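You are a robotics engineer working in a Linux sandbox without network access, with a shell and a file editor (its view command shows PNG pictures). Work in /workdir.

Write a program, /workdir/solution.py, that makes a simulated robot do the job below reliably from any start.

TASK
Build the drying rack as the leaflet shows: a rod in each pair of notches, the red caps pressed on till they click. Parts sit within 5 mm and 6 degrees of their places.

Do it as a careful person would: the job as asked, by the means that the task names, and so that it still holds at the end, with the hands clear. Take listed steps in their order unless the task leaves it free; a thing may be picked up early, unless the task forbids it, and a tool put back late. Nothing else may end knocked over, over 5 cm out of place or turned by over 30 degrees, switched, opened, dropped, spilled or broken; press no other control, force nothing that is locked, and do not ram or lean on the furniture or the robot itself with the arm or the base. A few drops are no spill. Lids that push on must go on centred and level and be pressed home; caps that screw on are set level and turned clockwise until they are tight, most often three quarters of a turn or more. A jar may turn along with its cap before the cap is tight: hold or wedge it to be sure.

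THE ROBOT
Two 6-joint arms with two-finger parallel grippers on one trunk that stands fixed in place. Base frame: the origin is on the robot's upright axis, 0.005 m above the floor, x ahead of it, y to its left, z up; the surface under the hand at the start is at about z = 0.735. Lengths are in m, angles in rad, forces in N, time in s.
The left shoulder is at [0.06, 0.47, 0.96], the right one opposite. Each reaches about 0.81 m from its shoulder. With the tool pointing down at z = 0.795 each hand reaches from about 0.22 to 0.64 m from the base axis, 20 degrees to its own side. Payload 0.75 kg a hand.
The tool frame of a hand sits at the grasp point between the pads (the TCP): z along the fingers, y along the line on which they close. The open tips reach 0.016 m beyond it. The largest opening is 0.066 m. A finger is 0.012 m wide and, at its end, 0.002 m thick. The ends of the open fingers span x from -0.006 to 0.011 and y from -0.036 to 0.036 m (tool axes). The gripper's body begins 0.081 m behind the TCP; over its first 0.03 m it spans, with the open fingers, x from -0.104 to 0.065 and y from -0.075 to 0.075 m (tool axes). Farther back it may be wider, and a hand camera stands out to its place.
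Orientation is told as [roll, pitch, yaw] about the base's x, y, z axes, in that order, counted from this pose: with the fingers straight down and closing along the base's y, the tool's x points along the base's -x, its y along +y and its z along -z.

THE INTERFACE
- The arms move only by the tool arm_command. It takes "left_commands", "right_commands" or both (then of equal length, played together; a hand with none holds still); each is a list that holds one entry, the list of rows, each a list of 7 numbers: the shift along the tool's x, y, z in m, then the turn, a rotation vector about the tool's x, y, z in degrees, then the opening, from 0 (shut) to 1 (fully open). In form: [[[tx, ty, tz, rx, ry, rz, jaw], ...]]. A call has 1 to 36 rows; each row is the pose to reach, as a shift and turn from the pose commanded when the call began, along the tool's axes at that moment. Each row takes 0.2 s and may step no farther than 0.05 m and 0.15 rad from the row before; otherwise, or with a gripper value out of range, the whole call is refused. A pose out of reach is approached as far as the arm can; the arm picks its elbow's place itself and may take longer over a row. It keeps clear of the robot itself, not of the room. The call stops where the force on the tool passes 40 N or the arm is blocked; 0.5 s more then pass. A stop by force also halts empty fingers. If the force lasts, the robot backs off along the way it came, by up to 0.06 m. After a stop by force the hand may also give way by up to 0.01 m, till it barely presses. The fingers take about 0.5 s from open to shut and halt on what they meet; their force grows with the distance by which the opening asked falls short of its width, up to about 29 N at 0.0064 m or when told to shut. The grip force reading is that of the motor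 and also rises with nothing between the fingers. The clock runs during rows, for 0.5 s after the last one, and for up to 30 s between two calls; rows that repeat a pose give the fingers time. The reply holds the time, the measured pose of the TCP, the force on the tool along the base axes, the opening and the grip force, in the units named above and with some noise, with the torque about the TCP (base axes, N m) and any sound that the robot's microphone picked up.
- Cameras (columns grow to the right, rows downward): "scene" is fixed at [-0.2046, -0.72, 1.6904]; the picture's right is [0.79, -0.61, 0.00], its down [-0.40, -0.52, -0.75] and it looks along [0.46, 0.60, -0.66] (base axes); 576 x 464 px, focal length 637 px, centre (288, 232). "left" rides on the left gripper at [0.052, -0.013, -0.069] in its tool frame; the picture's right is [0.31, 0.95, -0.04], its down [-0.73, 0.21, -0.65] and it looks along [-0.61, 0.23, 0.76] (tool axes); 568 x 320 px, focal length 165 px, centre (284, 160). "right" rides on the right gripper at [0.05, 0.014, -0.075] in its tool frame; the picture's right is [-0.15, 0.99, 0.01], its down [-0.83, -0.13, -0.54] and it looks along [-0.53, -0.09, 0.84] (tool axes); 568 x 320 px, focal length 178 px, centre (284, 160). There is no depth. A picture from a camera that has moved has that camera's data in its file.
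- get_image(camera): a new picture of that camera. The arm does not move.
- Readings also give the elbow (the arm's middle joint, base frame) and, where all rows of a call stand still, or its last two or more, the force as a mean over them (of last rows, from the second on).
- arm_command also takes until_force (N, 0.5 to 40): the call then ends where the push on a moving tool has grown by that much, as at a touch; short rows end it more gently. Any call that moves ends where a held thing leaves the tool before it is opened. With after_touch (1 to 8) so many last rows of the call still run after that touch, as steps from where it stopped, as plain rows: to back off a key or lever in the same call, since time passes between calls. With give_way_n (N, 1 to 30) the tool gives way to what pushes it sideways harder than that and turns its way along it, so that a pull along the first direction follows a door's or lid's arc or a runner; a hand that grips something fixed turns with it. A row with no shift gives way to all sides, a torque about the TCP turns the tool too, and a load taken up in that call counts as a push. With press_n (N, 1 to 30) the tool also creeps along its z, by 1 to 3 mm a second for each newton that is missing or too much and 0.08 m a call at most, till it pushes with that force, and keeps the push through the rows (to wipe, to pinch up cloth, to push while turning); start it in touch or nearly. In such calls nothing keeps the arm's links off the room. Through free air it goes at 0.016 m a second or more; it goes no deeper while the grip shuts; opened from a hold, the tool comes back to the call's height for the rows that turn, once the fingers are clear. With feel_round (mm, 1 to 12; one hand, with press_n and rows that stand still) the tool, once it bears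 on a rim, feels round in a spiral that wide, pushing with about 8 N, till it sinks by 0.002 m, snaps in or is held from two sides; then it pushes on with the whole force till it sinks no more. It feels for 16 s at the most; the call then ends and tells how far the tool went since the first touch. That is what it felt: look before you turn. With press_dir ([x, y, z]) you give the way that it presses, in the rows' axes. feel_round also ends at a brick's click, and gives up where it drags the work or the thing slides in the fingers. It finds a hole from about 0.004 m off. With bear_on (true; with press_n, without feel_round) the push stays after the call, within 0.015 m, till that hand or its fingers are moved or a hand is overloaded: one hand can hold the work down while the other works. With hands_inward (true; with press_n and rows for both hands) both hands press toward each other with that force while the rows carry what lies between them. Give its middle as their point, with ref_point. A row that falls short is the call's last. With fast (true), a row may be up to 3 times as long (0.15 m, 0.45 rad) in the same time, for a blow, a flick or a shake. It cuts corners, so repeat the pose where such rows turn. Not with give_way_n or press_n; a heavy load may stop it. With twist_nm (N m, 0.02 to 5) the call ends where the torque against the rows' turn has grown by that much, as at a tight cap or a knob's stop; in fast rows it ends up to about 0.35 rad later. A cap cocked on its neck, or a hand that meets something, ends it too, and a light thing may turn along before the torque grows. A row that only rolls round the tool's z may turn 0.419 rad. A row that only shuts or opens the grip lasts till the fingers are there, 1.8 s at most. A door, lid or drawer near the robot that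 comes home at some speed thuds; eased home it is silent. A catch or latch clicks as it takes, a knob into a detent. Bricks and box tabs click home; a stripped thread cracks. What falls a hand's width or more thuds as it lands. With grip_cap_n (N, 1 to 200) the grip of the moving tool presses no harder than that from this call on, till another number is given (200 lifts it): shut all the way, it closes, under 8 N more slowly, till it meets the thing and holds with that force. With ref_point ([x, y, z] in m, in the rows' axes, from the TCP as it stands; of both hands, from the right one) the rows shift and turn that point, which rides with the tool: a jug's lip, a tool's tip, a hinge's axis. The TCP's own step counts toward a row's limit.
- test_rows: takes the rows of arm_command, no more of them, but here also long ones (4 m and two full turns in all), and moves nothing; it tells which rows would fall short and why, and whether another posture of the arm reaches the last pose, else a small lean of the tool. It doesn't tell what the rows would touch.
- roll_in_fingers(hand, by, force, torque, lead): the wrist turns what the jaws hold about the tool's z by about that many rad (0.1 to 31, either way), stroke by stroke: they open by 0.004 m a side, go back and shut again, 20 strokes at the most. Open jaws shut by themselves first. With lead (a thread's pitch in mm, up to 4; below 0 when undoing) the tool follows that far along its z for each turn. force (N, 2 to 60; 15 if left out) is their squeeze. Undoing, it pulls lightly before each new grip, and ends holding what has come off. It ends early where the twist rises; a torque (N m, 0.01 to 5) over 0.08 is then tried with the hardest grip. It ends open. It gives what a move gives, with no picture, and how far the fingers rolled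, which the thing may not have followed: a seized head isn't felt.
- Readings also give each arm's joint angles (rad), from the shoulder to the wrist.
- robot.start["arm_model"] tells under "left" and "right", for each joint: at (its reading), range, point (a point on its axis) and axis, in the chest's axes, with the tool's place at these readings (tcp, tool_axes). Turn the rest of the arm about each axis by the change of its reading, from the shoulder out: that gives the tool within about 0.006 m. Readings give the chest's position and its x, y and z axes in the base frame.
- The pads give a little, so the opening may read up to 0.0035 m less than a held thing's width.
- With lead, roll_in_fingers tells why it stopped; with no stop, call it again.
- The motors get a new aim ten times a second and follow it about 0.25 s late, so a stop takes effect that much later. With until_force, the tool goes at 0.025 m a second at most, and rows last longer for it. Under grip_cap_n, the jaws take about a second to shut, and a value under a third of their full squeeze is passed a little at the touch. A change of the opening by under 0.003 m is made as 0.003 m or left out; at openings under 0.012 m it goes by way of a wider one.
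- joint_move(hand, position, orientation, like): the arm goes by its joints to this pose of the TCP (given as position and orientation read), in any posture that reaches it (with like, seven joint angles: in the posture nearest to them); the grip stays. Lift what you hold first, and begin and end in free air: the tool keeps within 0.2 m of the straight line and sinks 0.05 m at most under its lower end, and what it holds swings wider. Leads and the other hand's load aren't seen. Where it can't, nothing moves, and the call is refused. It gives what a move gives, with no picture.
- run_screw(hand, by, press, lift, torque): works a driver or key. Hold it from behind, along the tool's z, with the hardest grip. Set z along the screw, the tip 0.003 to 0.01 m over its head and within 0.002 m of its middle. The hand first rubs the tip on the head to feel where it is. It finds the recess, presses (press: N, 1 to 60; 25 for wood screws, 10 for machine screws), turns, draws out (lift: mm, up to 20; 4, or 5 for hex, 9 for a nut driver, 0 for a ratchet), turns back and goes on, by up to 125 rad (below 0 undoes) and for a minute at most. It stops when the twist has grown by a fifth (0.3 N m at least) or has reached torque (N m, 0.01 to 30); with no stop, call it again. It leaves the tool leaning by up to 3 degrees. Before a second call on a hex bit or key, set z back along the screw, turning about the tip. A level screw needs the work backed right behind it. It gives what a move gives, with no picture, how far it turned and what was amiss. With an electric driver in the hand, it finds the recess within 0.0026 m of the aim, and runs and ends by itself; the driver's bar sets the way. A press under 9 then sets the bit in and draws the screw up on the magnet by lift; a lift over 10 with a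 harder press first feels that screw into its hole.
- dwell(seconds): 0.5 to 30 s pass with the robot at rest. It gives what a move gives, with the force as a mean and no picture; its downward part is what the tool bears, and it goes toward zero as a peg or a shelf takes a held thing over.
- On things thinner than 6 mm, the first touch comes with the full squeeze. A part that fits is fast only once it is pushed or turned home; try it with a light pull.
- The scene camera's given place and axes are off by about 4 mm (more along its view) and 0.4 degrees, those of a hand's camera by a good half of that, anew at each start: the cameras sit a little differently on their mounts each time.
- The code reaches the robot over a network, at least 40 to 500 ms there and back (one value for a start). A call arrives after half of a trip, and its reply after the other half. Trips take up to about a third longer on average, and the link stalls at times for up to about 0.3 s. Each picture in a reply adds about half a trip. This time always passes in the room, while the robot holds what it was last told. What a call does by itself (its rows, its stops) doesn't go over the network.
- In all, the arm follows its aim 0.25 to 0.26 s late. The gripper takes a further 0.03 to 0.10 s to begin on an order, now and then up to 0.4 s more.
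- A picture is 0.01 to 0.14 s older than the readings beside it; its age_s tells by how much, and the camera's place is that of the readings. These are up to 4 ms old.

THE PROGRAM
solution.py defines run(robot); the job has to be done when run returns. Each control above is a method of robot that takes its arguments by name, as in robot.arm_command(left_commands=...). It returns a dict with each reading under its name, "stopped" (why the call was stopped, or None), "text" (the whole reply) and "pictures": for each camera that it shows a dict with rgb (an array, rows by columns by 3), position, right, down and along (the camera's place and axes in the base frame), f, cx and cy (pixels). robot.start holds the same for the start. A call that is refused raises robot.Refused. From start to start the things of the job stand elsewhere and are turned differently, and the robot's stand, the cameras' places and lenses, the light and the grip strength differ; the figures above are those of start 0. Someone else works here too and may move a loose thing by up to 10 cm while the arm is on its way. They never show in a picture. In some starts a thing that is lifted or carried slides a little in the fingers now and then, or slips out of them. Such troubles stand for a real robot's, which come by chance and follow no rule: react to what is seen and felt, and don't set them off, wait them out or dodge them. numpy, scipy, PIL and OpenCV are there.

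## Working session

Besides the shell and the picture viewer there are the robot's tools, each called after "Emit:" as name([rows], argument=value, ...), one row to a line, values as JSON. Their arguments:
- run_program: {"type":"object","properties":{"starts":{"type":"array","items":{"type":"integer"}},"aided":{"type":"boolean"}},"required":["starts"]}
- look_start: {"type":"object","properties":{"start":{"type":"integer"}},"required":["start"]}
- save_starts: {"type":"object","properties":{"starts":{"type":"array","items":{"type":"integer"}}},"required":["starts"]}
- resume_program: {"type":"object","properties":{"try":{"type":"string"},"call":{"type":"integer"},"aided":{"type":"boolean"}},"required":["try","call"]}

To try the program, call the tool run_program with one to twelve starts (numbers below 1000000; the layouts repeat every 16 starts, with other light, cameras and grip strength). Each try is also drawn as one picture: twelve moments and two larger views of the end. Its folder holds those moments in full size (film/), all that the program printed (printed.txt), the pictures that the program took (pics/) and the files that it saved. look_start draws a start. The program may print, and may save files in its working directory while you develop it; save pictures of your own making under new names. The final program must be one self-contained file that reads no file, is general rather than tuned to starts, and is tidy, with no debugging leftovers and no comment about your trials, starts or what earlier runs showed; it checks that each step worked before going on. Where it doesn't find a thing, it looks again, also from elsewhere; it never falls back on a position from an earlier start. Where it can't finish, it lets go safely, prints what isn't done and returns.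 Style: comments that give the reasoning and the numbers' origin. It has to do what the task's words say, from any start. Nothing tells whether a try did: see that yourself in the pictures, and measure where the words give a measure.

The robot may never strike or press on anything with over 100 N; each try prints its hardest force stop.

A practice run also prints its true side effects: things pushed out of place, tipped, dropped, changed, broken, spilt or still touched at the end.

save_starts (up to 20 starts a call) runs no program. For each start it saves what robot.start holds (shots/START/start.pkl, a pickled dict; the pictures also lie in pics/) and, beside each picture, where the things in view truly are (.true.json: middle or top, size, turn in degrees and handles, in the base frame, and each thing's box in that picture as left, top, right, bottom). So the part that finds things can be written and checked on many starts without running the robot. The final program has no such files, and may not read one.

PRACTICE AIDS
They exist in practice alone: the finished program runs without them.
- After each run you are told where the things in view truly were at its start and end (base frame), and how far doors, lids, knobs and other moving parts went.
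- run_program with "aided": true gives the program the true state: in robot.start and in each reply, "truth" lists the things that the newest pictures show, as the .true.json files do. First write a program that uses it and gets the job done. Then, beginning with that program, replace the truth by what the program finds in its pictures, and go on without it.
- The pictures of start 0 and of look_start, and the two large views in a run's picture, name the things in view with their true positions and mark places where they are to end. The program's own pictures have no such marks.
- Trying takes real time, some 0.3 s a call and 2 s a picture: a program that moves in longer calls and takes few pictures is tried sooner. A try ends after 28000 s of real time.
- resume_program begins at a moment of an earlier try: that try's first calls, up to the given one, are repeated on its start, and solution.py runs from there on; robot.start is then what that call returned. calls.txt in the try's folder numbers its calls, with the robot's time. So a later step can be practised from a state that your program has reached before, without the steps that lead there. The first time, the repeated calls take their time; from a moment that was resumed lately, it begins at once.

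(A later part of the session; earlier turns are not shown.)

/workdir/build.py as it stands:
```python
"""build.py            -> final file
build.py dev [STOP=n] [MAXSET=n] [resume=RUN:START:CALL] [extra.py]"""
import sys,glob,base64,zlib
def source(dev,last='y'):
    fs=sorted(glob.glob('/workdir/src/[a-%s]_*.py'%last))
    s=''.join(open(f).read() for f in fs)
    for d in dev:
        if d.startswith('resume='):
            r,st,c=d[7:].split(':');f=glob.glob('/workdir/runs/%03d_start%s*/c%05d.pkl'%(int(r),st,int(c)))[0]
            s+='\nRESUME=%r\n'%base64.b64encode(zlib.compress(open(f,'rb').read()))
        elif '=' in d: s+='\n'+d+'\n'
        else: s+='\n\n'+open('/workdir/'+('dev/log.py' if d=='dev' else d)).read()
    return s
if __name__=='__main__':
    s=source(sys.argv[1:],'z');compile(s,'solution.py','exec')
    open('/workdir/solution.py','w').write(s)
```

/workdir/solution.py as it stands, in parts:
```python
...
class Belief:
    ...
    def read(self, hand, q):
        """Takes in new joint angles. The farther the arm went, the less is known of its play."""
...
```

```bash
cd /workdir && python build.py && awk 'length>120' solution.py | wc -l && python -c "import ast;ast.parse(open('solution.py').read())" && (python -m pyflakes solution.py 2>/dev/null; true) && cp solution.py tmp/final_031.py && md5sum solution.py && grep -n "open(\|truth\|pickle\|savez\|imwrite" solution.py
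```

```text
0
a8cdd168c83f2787c74e3f762fc86da1  solution.py
```

Emit:
run_program(starts=[191,192,193,194,195,196,197,198])

```text
start 191: the program ran to its end; ended at 1794 s after 1196 calls; force stops 0; side effects: none; picture: runs/031_start191/film.png
truly, at the start (base frame, m): drying rack base middle [0.504, -0.119, 0.755], turned -110.0 degrees; wooden rack post middle [0.619, -0.394, 0.752], turned -166.0 degrees; wooden rack post middle [0.583, -0.403, 0.752], turned 14.0 degrees; wooden rack post middle [0.548, -0.411, 0.752], turned 14.0 degrees; wooden rack post middle [0.513, -0.42, 0.752], turned 14.0 degrees; teal notched rail middle [0.475, -0.426, 0.749], turned -166.0 degrees; teal notched rail middle [0.355, -0.474, 0.749], turned 14.0 degrees; wooden drying rod middle [0.548, 0.32, 0.751], turned -82.0 degrees; wooden drying rod middle [0.553, 0.29, 0.751], turned -82.0 degrees; wooden drying rod middle [0.557, 0.259, 0.751], turned -82.0 degrees; wooden drying rod middle [0.561, 0.229, 0.751], turned -82.0 degrees; yellow notched rail middle [0.399, -0.444, 0.749], turned 14.0 degrees; yellow notched rail middle [0.437, -0.435, 0.749], turned -166.0 degrees; wooden drying rod middle [0.565, 0.199, 0.751], turned -82.0 degrees; wooden drying rod middle [0.57, 0.169, 0.751], turned -82.0 degrees; wooden drying rod middle [0.574, 0.139, 0.751], turned -82.0 degrees
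truly, at the end (base frame, m): drying rack base middle [0.504, -0.119, 0.755], turned -110.0 degrees; wooden rack post middle [0.39, -0.203, 0.842], turned 95.0 degrees; wooden rack post middle [0.472, 0.019, 0.842], turned 27.0 degrees; wooden rack post middle [0.536, -0.257, 0.842], turned -39.0 degrees; wooden rack post middle [0.618, -0.035, 0.842], turned 74.0 degrees; teal notched rail middle [0.464, -0.23, 0.845], turned 70.0 degrees; teal notched rail middle [0.545, -0.008, 0.845], turned 70.0 degrees; wooden drying rod middle [0.553, -0.136, 0.854], turned -20.0 degrees; wooden drying rod middle [0.52, -0.125, 0.854], turned 160.0 degrees; wooden drying rod middle [0.487, -0.115, 0.854], turned 160.0 degrees; wooden drying rod middle [0.456, -0.102, 0.854], turned 160.0 degrees; yellow notched rail middle [0.545, -0.009, 0.921], turned 70.0 degrees; yellow notched rail middle [0.464, -0.23, 0.921], turned 70.0 degrees; wooden drying rod middle [0.552, -0.137, 0.93], turned 160.0 degrees; wooden drying rod middle [0.52, -0.125, 0.93], turned 160.0 degrees; wooden drying rod middle [0.488, -0.113, 0.93], turned -20.0 degrees
The rack is built, and all caps have clicked.

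start 192: the program ran to its end; ended at 2375 s after 1289 calls; force stops 0; side effects: none; picture: runs/031_start192/film.png
truly, at the start (base frame, m): drying rack base middle [0.42, 0.141, 0.756], turned -74.0 degrees; wooden rack post middle [0.628, -0.138, 0.754], turned -168.0 degrees; wooden rack post middle [0.593, -0.145, 0.754], turned -168.0 degrees; wooden rack post middle [0.558, -0.152, 0.754], turned -168.0 degrees; wooden rack post middle [0.523, -0.159, 0.754], turned -168.0 degrees; teal notched rail middle [0.483, -0.165, 0.75], turned -168.0 degrees; teal notched rail middle [0.406, -0.186, 0.75], turned -169.0 degrees; wooden drying rod middle [0.306, 0.532, 0.753], turned 105.0 degrees; wooden drying rod middle [0.314, 0.503, 0.753], turned -75.0 degrees; wooden drying rod middle [0.321, 0.474, 0.753], turned -75.0 degrees; wooden drying rod middle [0.329, 0.445, 0.753], turned -75.0 degrees; yellow notched rail middle [0.37, -0.188, 0.75], turned -168.0 degrees; yellow notched rail middle [0.445, -0.172, 0.75], turned -168.0 degrees; wooden drying rod middle [0.337, 0.416, 0.753], turned -75.0 degrees; wooden drying rod middle [0.345, 0.387, 0.753], turned -75.0 degrees; wooden drying rod middle [0.352, 0.358, 0.753], turned -75.0 degrees
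truly, at the end (base frame, m): drying rack base middle [0.42, 0.141, 0.756], turned -74.0 degrees; wooden rack post middle [0.313, 0.232, 0.843], turned 59.0 degrees; wooden rack post middle [0.378, 0.006, 0.843], turned 80.0 degrees; wooden rack post middle [0.461, 0.275, 0.843], turned 55.0 degrees; wooden rack post middle [0.526, 0.049, 0.843], turned 67.0 degrees; teal notched rail middle [0.388, 0.253, 0.846], turned 106.0 degrees; teal notched rail middle [0.452, 0.027, 0.846], turned 106.0 degrees; wooden drying rod middle [0.469, 0.154, 0.854], turned 16.0 degrees; wooden drying rod middle [0.436, 0.143, 0.854], turned -164.0 degrees; wooden drying rod middle [0.404, 0.134, 0.854], turned -164.0 degrees; wooden drying rod middle [0.372, 0.125, 0.854], turned -164.0 degrees; yellow notched rail middle [0.452, 0.028, 0.921], turned 106.0 degrees; yellow notched rail middle [0.388, 0.254, 0.921], turned 106.0 degrees; wooden drying rod middle [0.468, 0.155, 0.929], turned -164.0 degrees; wooden drying rod middle [0.436, 0.147, 0.929], turned -164.0 degrees; wooden drying rod middle [0.403, 0.136, 0.929], turned -164.0 degrees
Setback: the right arm stopped: stopped in row 4 (right hand): the held thing left the tool; the commanded pose is now the measured one
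The rack is built, and all caps have clicked.

start 193: the program ran to its end; ended at 1804 s after 1240 calls; force stops 0; side effects: none; picture: runs/031_start193/film.png
truly, at the start (base frame, m): drying rack base middle [0.519, 0.03, 0.761], turned -104.0 degrees; wooden rack post middle [0.581, -0.275, 0.759], turned -176.0 degrees; wooden rack post middle [0.544, -0.278, 0.759], turned -176.0 degrees; wooden rack post middle [0.507, -0.281, 0.759], turned -176.0 degrees; wooden rack post middle [0.468, -0.268, 0.759], turned 4.0 degrees; teal notched rail middle [0.389, -0.277, 0.755], turned -174.0 degrees; teal notched rail middle [0.348, -0.29, 0.755], turned -178.0 degrees; wooden drying rod middle [0.418, 0.445, 0.758], turned 95.0 degrees; wooden drying rod middle [0.421, 0.414, 0.758], turned -85.0 degrees; wooden drying rod middle [0.423, 0.383, 0.758], turned -85.0 degrees; wooden drying rod middle [0.426, 0.351, 0.758], turned -85.0 degrees; yellow notched rail middle [0.428, -0.284, 0.755], turned 4.0 degrees; yellow notched rail middle [0.301, -0.306, 0.755], turned 3.0 degrees; wooden drying rod middle [0.428, 0.32, 0.758], turned -85.0 degrees; wooden drying rod middle [0.431, 0.289, 0.758], turned -85.0 degrees; wooden drying rod middle [0.433, 0.257, 0.758], turned -85.0 degrees
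truly, at the end (base frame, m): drying rack base middle [0.519, 0.03, 0.761], turned -104.0 degrees; wooden rack post middle [0.471, 0.169, 0.852], turned 62.0 degrees; wooden rack post middle [0.627, 0.13, 0.852], turned 120.0 degrees; teal notched rail middle [0.49, -0.089, 0.855], turned 76.0 degrees; teal notched rail middle [0.549, 0.149, 0.855], turned -104.0 degrees; wooden drying rod middle [0.571, 0.018, 0.864], turned 166.0 degrees; wooden drying rod middle [0.536, 0.026, 0.864], turned 166.0 degrees; wooden drying rod middle [0.502, 0.035, 0.864], turned -14.0 degrees; wooden drying rod middle [0.468, 0.042, 0.864], turned 166.0 degrees; yellow notched rail middle [0.49, -0.088, 0.933], turned -104.0 degrees; yellow notched rail middle [0.549, 0.149, 0.933], turned -104.0 degrees; wooden drying rod middle [0.571, 0.018, 0.942], turned 166.0 degrees; wooden drying rod middle [0.537, 0.027, 0.942], turned -14.0 degrees; wooden drying rod middle [0.503, 0.035, 0.942], turned -14.0 degrees; wooden drying rod middle [0.469, 0.043, 0.942], turned -14.0 degrees; red post cap middle [0.412, -0.069, 0.947], turned -4.0 degrees
The rack is built, and all caps have clicked.

start 194: the program ran to its end; ended at 2085 s after 1430 calls; force stops 0; side effects: none; picture: runs/031_start194/film.png
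truly, at the start (base frame, m): drying rack base middle [0.399, 0.166, 0.763], turned -66.0 degrees; wooden rack post middle [0.596, -0.067, 0.761], turned -164.0 degrees; wooden rack post middle [0.562, -0.077, 0.761], turned -164.0 degrees; wooden rack post middle [0.527, -0.086, 0.761], turned -164.0 degrees; wooden rack post middle [0.493, -0.096, 0.761], turned -164.0 degrees; teal notched rail middle [0.416, -0.114, 0.757], turned 16.0 degrees; teal notched rail middle [0.342, -0.135, 0.757], turned 16.0 degrees; wooden drying rod middle [0.28, 0.594, 0.76], turned -79.0 degrees; wooden drying rod middle [0.285, 0.565, 0.76], turned -79.0 degrees; wooden drying rod middle [0.291, 0.535, 0.76], turned -79.0 degrees; wooden drying rod middle [0.297, 0.505, 0.76], turned -79.0 degrees; yellow notched rail middle [0.379, -0.125, 0.757], turned 16.0 degrees; yellow notched rail middle [0.453, -0.104, 0.757], turned 16.0 degrees; wooden drying rod middle [0.303, 0.476, 0.76], turned -79.0 degrees; wooden drying rod middle [0.309, 0.446, 0.76], turned -79.0 degrees; wooden drying rod middle [0.315, 0.417, 0.76], turned -79.0 degrees
truly, at the end (base frame, m): drying rack base middle [0.447, 0.211, 0.763], turned -67.0 degrees; wooden rack post middle [0.33, 0.289, 0.85], turned 30.0 degrees; wooden rack post middle [0.422, 0.073, 0.85], turned 71.0 degrees; wooden rack post middle [0.472, 0.35, 0.85], turned 105.0 degrees; wooden rack post middle [0.564, 0.134, 0.85], turned 79.0 degrees; teal notched rail middle [0.401, 0.319, 0.853], turned -67.0 degrees; teal notched rail middle [0.494, 0.103, 0.853], turned -67.0 degrees; wooden drying rod middle [0.432, 0.205, 0.937], turned -157.0 degrees; wooden drying rod middle [0.401, 0.19, 0.862], turned -157.0 degrees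; wooden drying rod middle [0.432, 0.204, 0.862], turned -157.0 degrees; yellow notched rail middle [0.493, 0.104, 0.928], turned 113.0 degrees; yellow notched rail middle [0.402, 0.32, 0.928], turned -67.0 degrees; wooden drying rod middle [0.494, 0.23, 0.862], turned -157.0 degrees; wooden drying rod middle [0.494, 0.233, 0.937], turned -157.0 degrees; wooden drying rod middle [0.462, 0.221, 0.937], turned -157.0 degrees; wooden drying rod middle [0.4, 0.193, 0.937], turned 23.0 degrees
Setback: the base was moved meanwhile
Setback: the fingers haven't closed squarely on the rod
The rack is built, and all caps have clicked.

start 195: the program ran to its end; ended at 1584 s after 1198 calls; force stops 0; side effects: none; picture: runs/031_start195/film.png
truly, at the start (base frame, m): drying rack base middle [0.481, -0.098, 0.772], turned -97.0 degrees; wooden rack post middle [0.631, -0.426, 0.769], turned 174.0 degrees; wooden rack post middle [0.591, -0.422, 0.769], turned 174.0 degrees; wooden rack post middle [0.551, -0.417, 0.769], turned 174.0 degrees; wooden rack post middle [0.511, -0.413, 0.769], turned 174.0 degrees; teal notched rail middle [0.467, -0.405, 0.765], turned 174.0 degrees; teal notched rail middle [0.423, -0.4, 0.765], turned -6.0 degrees; wooden drying rod middle [0.537, 0.343, 0.768], turned 86.0 degrees; wooden drying rod middle [0.534, 0.309, 0.768], turned -94.0 degrees; wooden drying rod middle [0.532, 0.275, 0.768], turned -94.0 degrees; wooden drying rod middle [0.529, 0.241, 0.768], turned -94.0 degrees; yellow notched rail middle [0.337, -0.403, 0.765], turned 177.0 degrees; yellow notched rail middle [0.38, -0.404, 0.765], turned -4.0 degrees; wooden drying rod middle [0.527, 0.208, 0.768], turned -94.0 degrees; wooden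 drying rod middle [0.525, 0.174, 0.768], turned -94.0 degrees; wooden drying rod middle [0.522, 0.14, 0.768], turned -94.0 degrees
truly, at the end (base frame, m): drying rack base middle [0.481, -0.098, 0.772], turned -97.0 degrees; wooden rack post middle [0.379, -0.219, 0.87], turned -59.0 degrees; wooden rack post middle [0.411, 0.044, 0.87], turned 98.0 degrees; wooden rack post middle [0.551, -0.239, 0.87], turned -42.0 degrees; wooden rack post middle [0.584, 0.023, 0.87], turned 5.0 degrees; teal notched rail middle [0.466, -0.23, 0.873], turned -97.0 degrees; teal notched rail middle [0.498, 0.034, 0.873], turned -97.0 degrees; wooden drying rod middle [0.539, -0.105, 0.882], turned -7.0 degrees; wooden drying rod middle [0.5, -0.102, 0.882], turned 173.0 degrees; wooden drying rod middle [0.462, -0.096, 0.882], turned 173.0 degrees; wooden drying rod middle [0.424, -0.091, 0.882], turned 173.0 degrees; yellow notched rail middle [0.498, 0.034, 0.958], turned 83.0 degrees; yellow notched rail middle [0.466, -0.229, 0.958], turned -97.0 degrees; wooden drying rod middle [0.539, -0.104, 0.967], turned 173.0 degrees; wooden drying rod middle [0.5, -0.099, 0.967], turned 173.0 degrees; wooden drying rod middle [0.462, -0.095, 0.967], turned -7.0 degrees
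The rack is built, and all caps have clicked.

start 196: the program ran to its end; ended at 1511 s after 1191 calls; force stops 0; side effects: none; picture: runs/031_start196/film.png
truly, at the start (base frame, m): drying rack base middle [0.518, -0.002, 0.76], turned -105.0 degrees; wooden rack post middle [0.607, -0.307, 0.758], turned 171.0 degrees; wooden rack post middle [0.57, -0.301, 0.758], turned 171.0 degrees; wooden rack post middle [0.533, -0.295, 0.758], turned 171.0 degrees; wooden rack post middle [0.496, -0.29, 0.758], turned 171.0 degrees; teal notched rail middle [0.415, -0.274, 0.754], turned 171.0 degrees; teal notched rail middle [0.336, -0.262, 0.754], turned -9.0 degrees; wooden drying rod middle [0.615, 0.435, 0.757], turned 78.0 degrees; wooden drying rod middle [0.608, 0.405, 0.757], turned -102.0 degrees; wooden drying rod middle [0.601, 0.374, 0.757], turned -102.0 degrees; wooden drying rod middle [0.594, 0.343, 0.757], turned -102.0 degrees; yellow notched rail middle [0.455, -0.28, 0.754], turned 171.0 degrees; yellow notched rail middle [0.375, -0.268, 0.754], turned 174.0 degrees; wooden drying rod middle [0.588, 0.312, 0.757], turned -102.0 degrees; wooden drying rod middle [0.581, 0.282, 0.757], turned -102.0 degrees; wooden drying rod middle [0.574, 0.251, 0.757], turned -102.0 degrees
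truly, at the end (base frame, m): drying rack base middle [0.518, -0.002, 0.76], turned -105.0 degrees; wooden rack post middle [0.41, -0.1, 0.851], turned 105.0 degrees; wooden rack post middle [0.472, 0.138, 0.851], turned 59.0 degrees; wooden rack post middle [0.566, -0.141, 0.851], turned 65.0 degrees; wooden rack post middle [0.627, 0.097, 0.851], turned 165.0 degrees; teal notched rail middle [0.488, -0.12, 0.854], turned -105.0 degrees; teal notched rail middle [0.549, 0.117, 0.854], turned 76.0 degrees; wooden drying rod middle [0.535, -0.005, 0.941], turned -14.0 degrees; wooden drying rod middle [0.467, 0.01, 0.863], turned 166.0 degrees; wooden drying rod middle [0.536, -0.007, 0.863], turned -14.0 degrees; wooden drying rod middle [0.57, -0.015, 0.863], turned 166.0 degrees; yellow notched rail middle [0.488, -0.12, 0.932], turned 75.0 degrees; yellow notched rail middle [0.549, 0.118, 0.932], turned -104.0 degrees; wooden drying rod middle [0.501, 0.001, 0.863], turned 166.0 degrees; wooden drying rod middle [0.57, -0.014, 0.941], turned 166.0 degrees; wooden drying rod middle [0.501, 0.003, 0.941], turned -15.0 degrees
The rack is built, and all caps have clicked.

start 197: the program ran to its end; ended at 1681 s after 1169 calls; force stops 0; side effects: none; picture: runs/031_start197/film.png
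truly, at the start (base frame, m): drying rack base middle [0.567, -0.063, 0.768], turned -94.0 degrees; wooden rack post middle [0.619, -0.406, 0.766], turned 163.0 degrees; wooden rack post middle [0.575, -0.397, 0.765], turned 172.0 degrees; wooden rack post middle [0.537, -0.392, 0.765], turned 172.0 degrees; wooden rack post middle [0.499, -0.387, 0.765], turned 172.0 degrees; teal notched rail middle [0.335, -0.362, 0.761], turned 172.0 degrees; teal notched rail middle [0.376, -0.367, 0.761], turned 172.0 degrees; wooden drying rod middle [0.551, 0.377, 0.764], turned 83.0 degrees; wooden drying rod middle [0.547, 0.345, 0.764], turned -97.0 degrees; wooden drying rod middle [0.543, 0.314, 0.764], turned -97.0 degrees; wooden drying rod middle [0.539, 0.282, 0.764], turned -97.0 degrees; yellow notched rail middle [0.457, -0.378, 0.761], turned 172.0 degrees; yellow notched rail middle [0.417, -0.373, 0.761], turned -11.0 degrees; wooden drying rod middle [0.535, 0.25, 0.764], turned -97.0 degrees; wooden drying rod middle [0.531, 0.218, 0.764], turned -97.0 degrees; wooden drying rod middle [0.527, 0.186, 0.764], turned -97.0 degrees
truly, at the end (base frame, m): drying rack base middle [0.469, -0.076, 0.768], turned -94.0 degrees; wooden rack post middle [0.378, -0.195, 0.861], turned -43.0 degrees; wooden rack post middle [0.395, 0.055, 0.861], turned 83.0 degrees; wooden rack post middle [0.542, -0.207, 0.861], turned -36.0 degrees; wooden rack post middle [0.56, 0.043, 0.861], turned 68.0 degrees; teal notched rail middle [0.478, 0.049, 0.864], turned 86.0 degrees; teal notched rail middle [0.46, -0.202, 0.864], turned 86.0 degrees; wooden drying rod middle [0.523, -0.08, 0.873], turned -4.0 degrees; wooden drying rod middle [0.487, -0.077, 0.873], turned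 176.0 degrees; wooden drying rod middle [0.451, -0.074, 0.873], turned 176.0 degrees; wooden drying rod middle [0.415, -0.073, 0.873], turned 176.0 degrees; yellow notched rail middle [0.46, -0.201, 0.945], turned 86.0 degrees; yellow notched rail middle [0.478, 0.05, 0.945], turned -94.0 degrees; wooden drying rod middle [0.523, -0.079, 0.954], turned 176.0 degrees; wooden drying rod middle [0.487, -0.077, 0.954], turned 176.0 degrees; wooden drying rod middle [0.451, -0.073, 0.954], turned 176.0 degrees
Setback: the base was moved meanwhile
The rack is built, and all caps have clicked.

start 198: the program ran to its end; ended at 1634 s after 1166 calls; force stops 0; side effects: none; picture: runs/031_start198/film.png
truly, at the start (base frame, m): drying rack base middle [0.505, -0.047, 0.769], turned -105.0 degrees; wooden rack post middle [0.568, -0.392, 0.766], turned 166.0 degrees; wooden rack post middle [0.533, -0.383, 0.766], turned 166.0 degrees; wooden rack post middle [0.498, -0.374, 0.766], turned 166.0 degrees; wooden rack post middle [0.464, -0.365, 0.766], turned 166.0 degrees; teal notched rail middle [0.426, -0.352, 0.762], turned 166.0 degrees; teal notched rail middle [0.356, -0.333, 0.762], turned 166.0 degrees; wooden drying rod middle [0.576, 0.363, 0.765], turned 82.0 degrees; wooden drying rod middle [0.572, 0.333, 0.765], turned -98.0 degrees; wooden drying rod middle [0.567, 0.303, 0.765], turned -98.0 degrees; wooden drying rod middle [0.563, 0.273, 0.765], turned -98.0 degrees; yellow notched rail middle [0.314, -0.323, 0.762], turned 169.0 degrees; yellow notched rail middle [0.388, -0.343, 0.762], turned 166.0 degrees; wooden drying rod middle [0.558, 0.244, 0.765], turned -98.0 degrees; wooden drying rod middle [0.554, 0.214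, 0.765], turned -98.0 degrees; wooden drying rod middle [0.55, 0.184, 0.765], turned -98.0 degrees
truly, at the end (base frame, m): drying rack base middle [0.505, -0.047, 0.769], turned -105.0 degrees; wooden rack post middle [0.401, -0.141, 0.855], turned 99.0 degrees; wooden rack post middle [0.461, 0.086, 0.855], turned 70.0 degrees; wooden rack post middle [0.55, -0.18, 0.855], turned 77.0 degrees; teal notched rail middle [0.476, -0.161, 0.858], turned 75.0 degrees; teal notched rail middle [0.535, 0.067, 0.858], turned 75.0 degrees; wooden drying rod middle [0.555, -0.06, 0.867], turned -15.0 degrees; wooden drying rod middle [0.522, -0.052, 0.867], turned 165.0 degrees; wooden drying rod middle [0.489, -0.042, 0.867], turned 165.0 degrees; wooden drying rod middle [0.457, -0.034, 0.867], turned 165.0 degrees; yellow notched rail middle [0.535, 0.066, 0.933], turned 75.0 degrees; yellow notched rail middle [0.475, -0.16, 0.933], turned -104.0 degrees; wooden drying rod middle [0.555, -0.058, 0.942], turned 165.0 degrees; wooden drying rod middle [0.522, -0.051, 0.942], turned 165.0 degrees; wooden drying rod middle [0.489, -0.042, 0.942], turned -15.0 degrees; wooden drying rod middle [0.457, -0.033, 0.942], turned -15.0 degrees
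The rack is built, and all caps have clicked.
```

```bash
cd /workdir && python ends.py 031 && cat ends.py
```

```text
"""ends.py RUN -> tmp/a.png: last scene picture of every start, zoomed on the rack"""
import sys,glob,cv2,numpy as np
tiles=[]
for d in sorted(glob.glob('runs/%03d_start*'%int(sys.argv[1]))):
    f=sorted(glob.glob(d+'/pics/*scene*.png'),key=lambda s:int(s.split('/')[-1].split('_')[0]))[-1]
    im=cv2.imread(f);h=cv2.cvtColor(im,cv2.COLOR_BGR2HSV).astype(int)
    import json;c=json.load(open(f[:-4]+'.json'))
    p=np.array([0.48,0.02,0.86])-c['position']
    u=c['cx']+c['f']*(p@c['right'])/(p@c['along']);v=c['cy']+c['f']*(p@c['down'])/(p@c['along'])
    u,v=int(u),int(v);t=cv2.resize(im[max(0,v-160):v+160,u-160:u+160],(500,500),interpolation=cv2.INTER_CUBIC)
    cv2.putText(t,d.split('start')[1],(5,25),0,0.8,(255,255,255),2);tiles.append(t)
while len(tiles)%4: tiles.append(tiles[0]*0)
cv2.imwrite('tmp/a.png',np.vstack([np.hstack(tiles[i:i+4]) for i in range(0,len(tiles),4)]))
```

View /workdir/tmp/a.png

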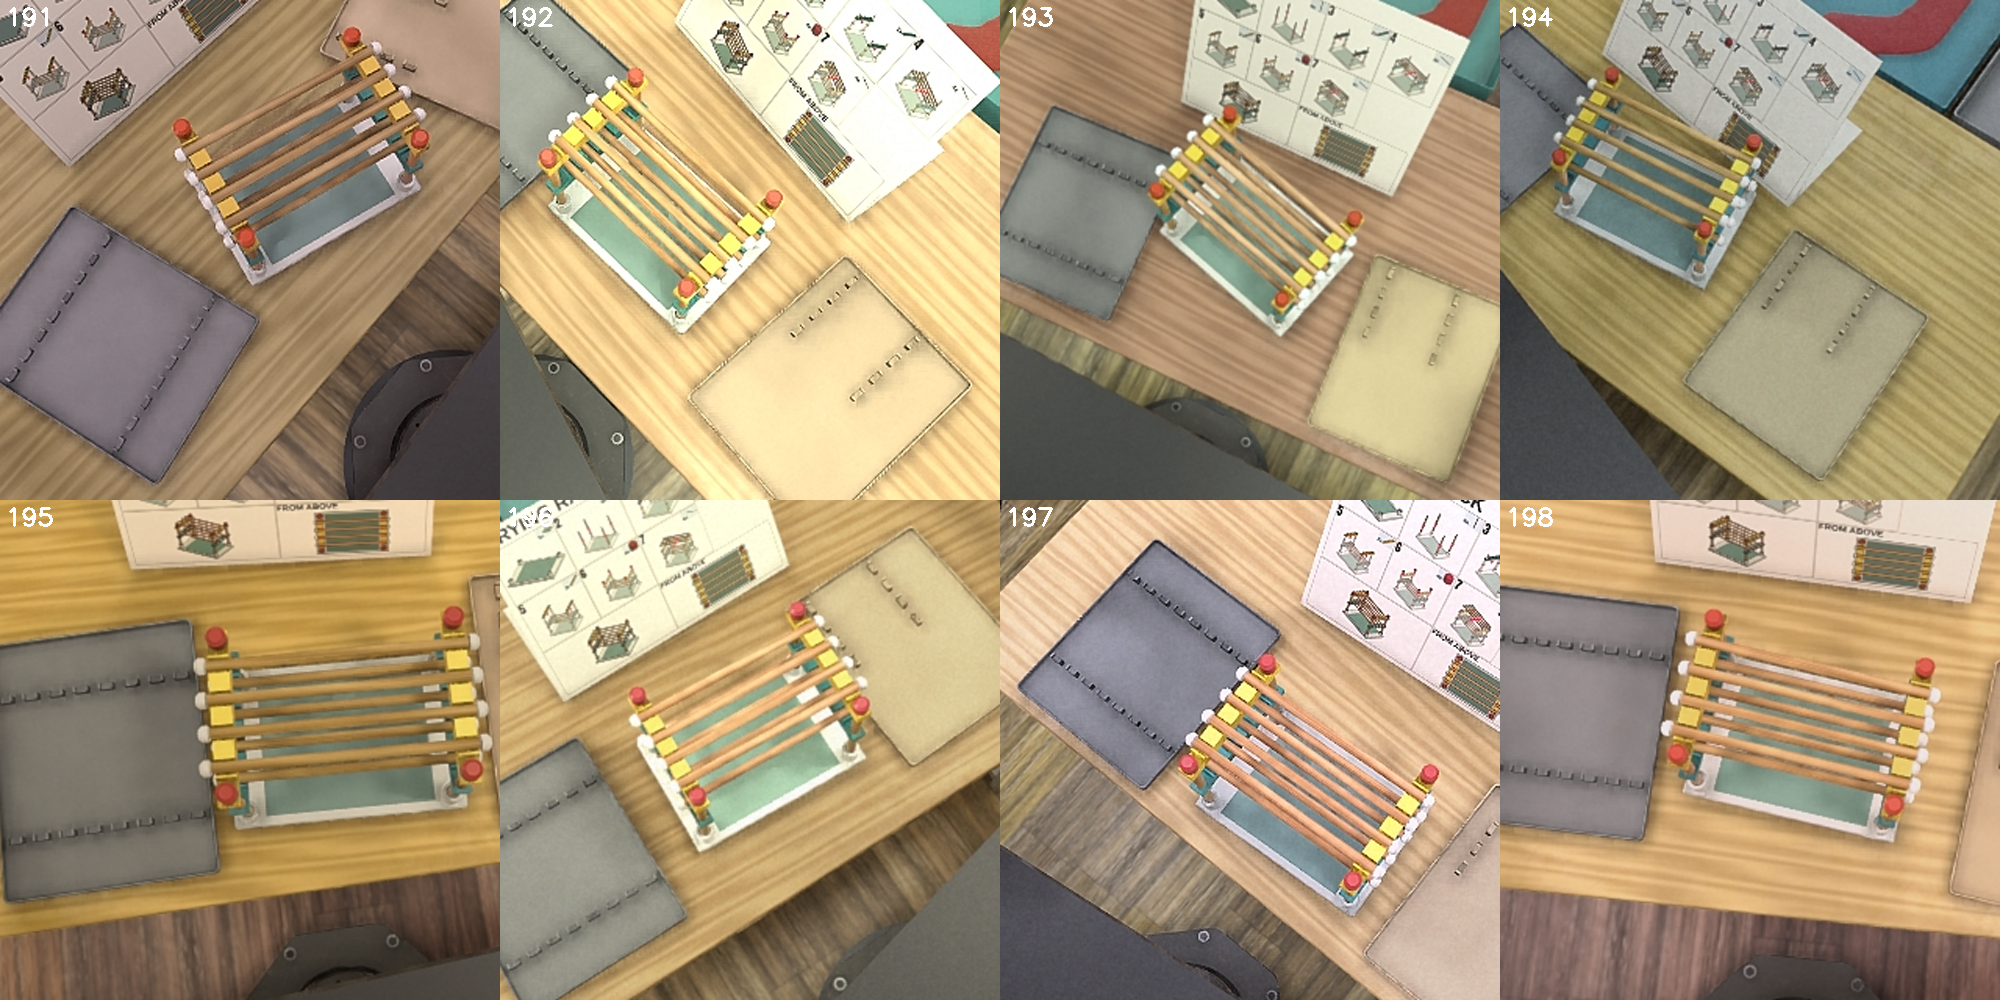

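```bash
cd /workdir && grep -n "left the tool\|thud" runs/031_start19*/calls.txt | cut -c1-300 | head; head -c 900 runs/031_start192/calls.txt; cat sheet.py | head -20; for s in 191 192 193 194 195 196 197 198; do echo $s $(grep -ci click runs/031_start$s/calls.txt); done
```

```text
1 0.2 s get_image
2 1.1 s get_image
3 1.8 s get_image
4 3.4 s joint_move
5 7.4 s arm_command
6 8.6 s joint_move
7 11.1 s arm_command
8 11.6 s get_image
9 18.5 s arm_command
10 19.8 s arm_command
11 20.3 s get_image
12 24.3 s arm_command
13 24.8 s get_image
14 31.7 s arm_command
15 32.2 s get_image
16 40.3 s arm_command
17 40.9 s get_image
18 47.0 s arm_command
19 48.8 s arm_command
20 49.5 s get_image
21 52.8 s arm_command
22 53.3 s get_image
23 56.7 s arm_command
24 62.0 s arm_command
25 63.2 s arm_command
26 63.7 s get_image
27 70.2 s arm_command
28 71.7 s arm_command
29 72.2 s get_image
30 76.7 s arm_command
31 77.2 s get_image
32 82.0 s arm_command
33 82.6 s get_image
34 88.9 s arm_command
35 92.1 s arm_command
36 92.7 s get_image
37 99.0 s arm_command
38 101.0 s arm_command
39 101.6 s get_image
40 107.0 s arm_command
41 107.5 s get_image
42 119.5 s arm_command
43 120.0 s get_image
4"""sheet.py RUN START cam from to cols [x0 y0 x1 y1] -> tmp/a.png"""
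import sys,glob,cv2,numpy as np
r,s,cam,a,b,cols=sys.argv[1:7];a,b,cols=int(a),int(b),int(cols);crop=list(map(int,sys.argv[7:11]))
d=glob.glob('runs/%03d_start%s*'%(int(r),s))[0]
fs=sorted((int(f.split('/')[-1].split('_')[0]),f) for f in glob.glob(d+'/pics/*%s*.png'%cam.replace('all','')))
fs=[(n,f) for n,f in fs if a<=n<=b];print(len(fs))
W=2000//cols;tiles=[]
for n,f in fs:
    im=cv2.imread(f)
    if crop: im=im[crop[1]:crop[3],crop[0]:crop[2]]
    H=int(W*im.shape[0]/im.shape[1]) if cam!='all' else int(W*0.6)
    t=cv2.resize(im,(W,H),interpolation=cv2.INTER_AREA if W<im.shape[1] else cv2.INTER_CUBIC)
    cv2.putText(t,f.split('/')[-1][:-4],(3,15),0,0.5,(0,255,255),2);tiles.append(t)
while len(tiles)%cols: tiles.append(tiles[0]*0)
cv2.imwrite('tmp/a.png',np.vstack([np.hstack(tiles[i:i+cols]) for i in range(0,len(tiles),cols)]))
191 0
192 0
193 0
194 0
195 0
196 0
197 0
198 0
```

```bash
cd /workdir && python - <<'E'
import glob
L=[l.split() for l in open('runs/031_start192/calls.txt')]
t=[float(l[1]) for l in L]
for i in range(1,len(t)):
    if t[i]-t[i-1]>12: print(L[i],round(t[i]-t[i-1],1), 'pic#',sum(l[3]=='get_image' for l in L[:i]))
print(len(glob.glob('runs/031_start192/pics/*.png')), sum(l[3]=='get_image' for l in L))
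E
python sheet.py 31 192 scene 0 9999 10
```

```text
['1006', '1877.6', 's', 'arm_command'] 15.4 pic# 292
380 377
64
```

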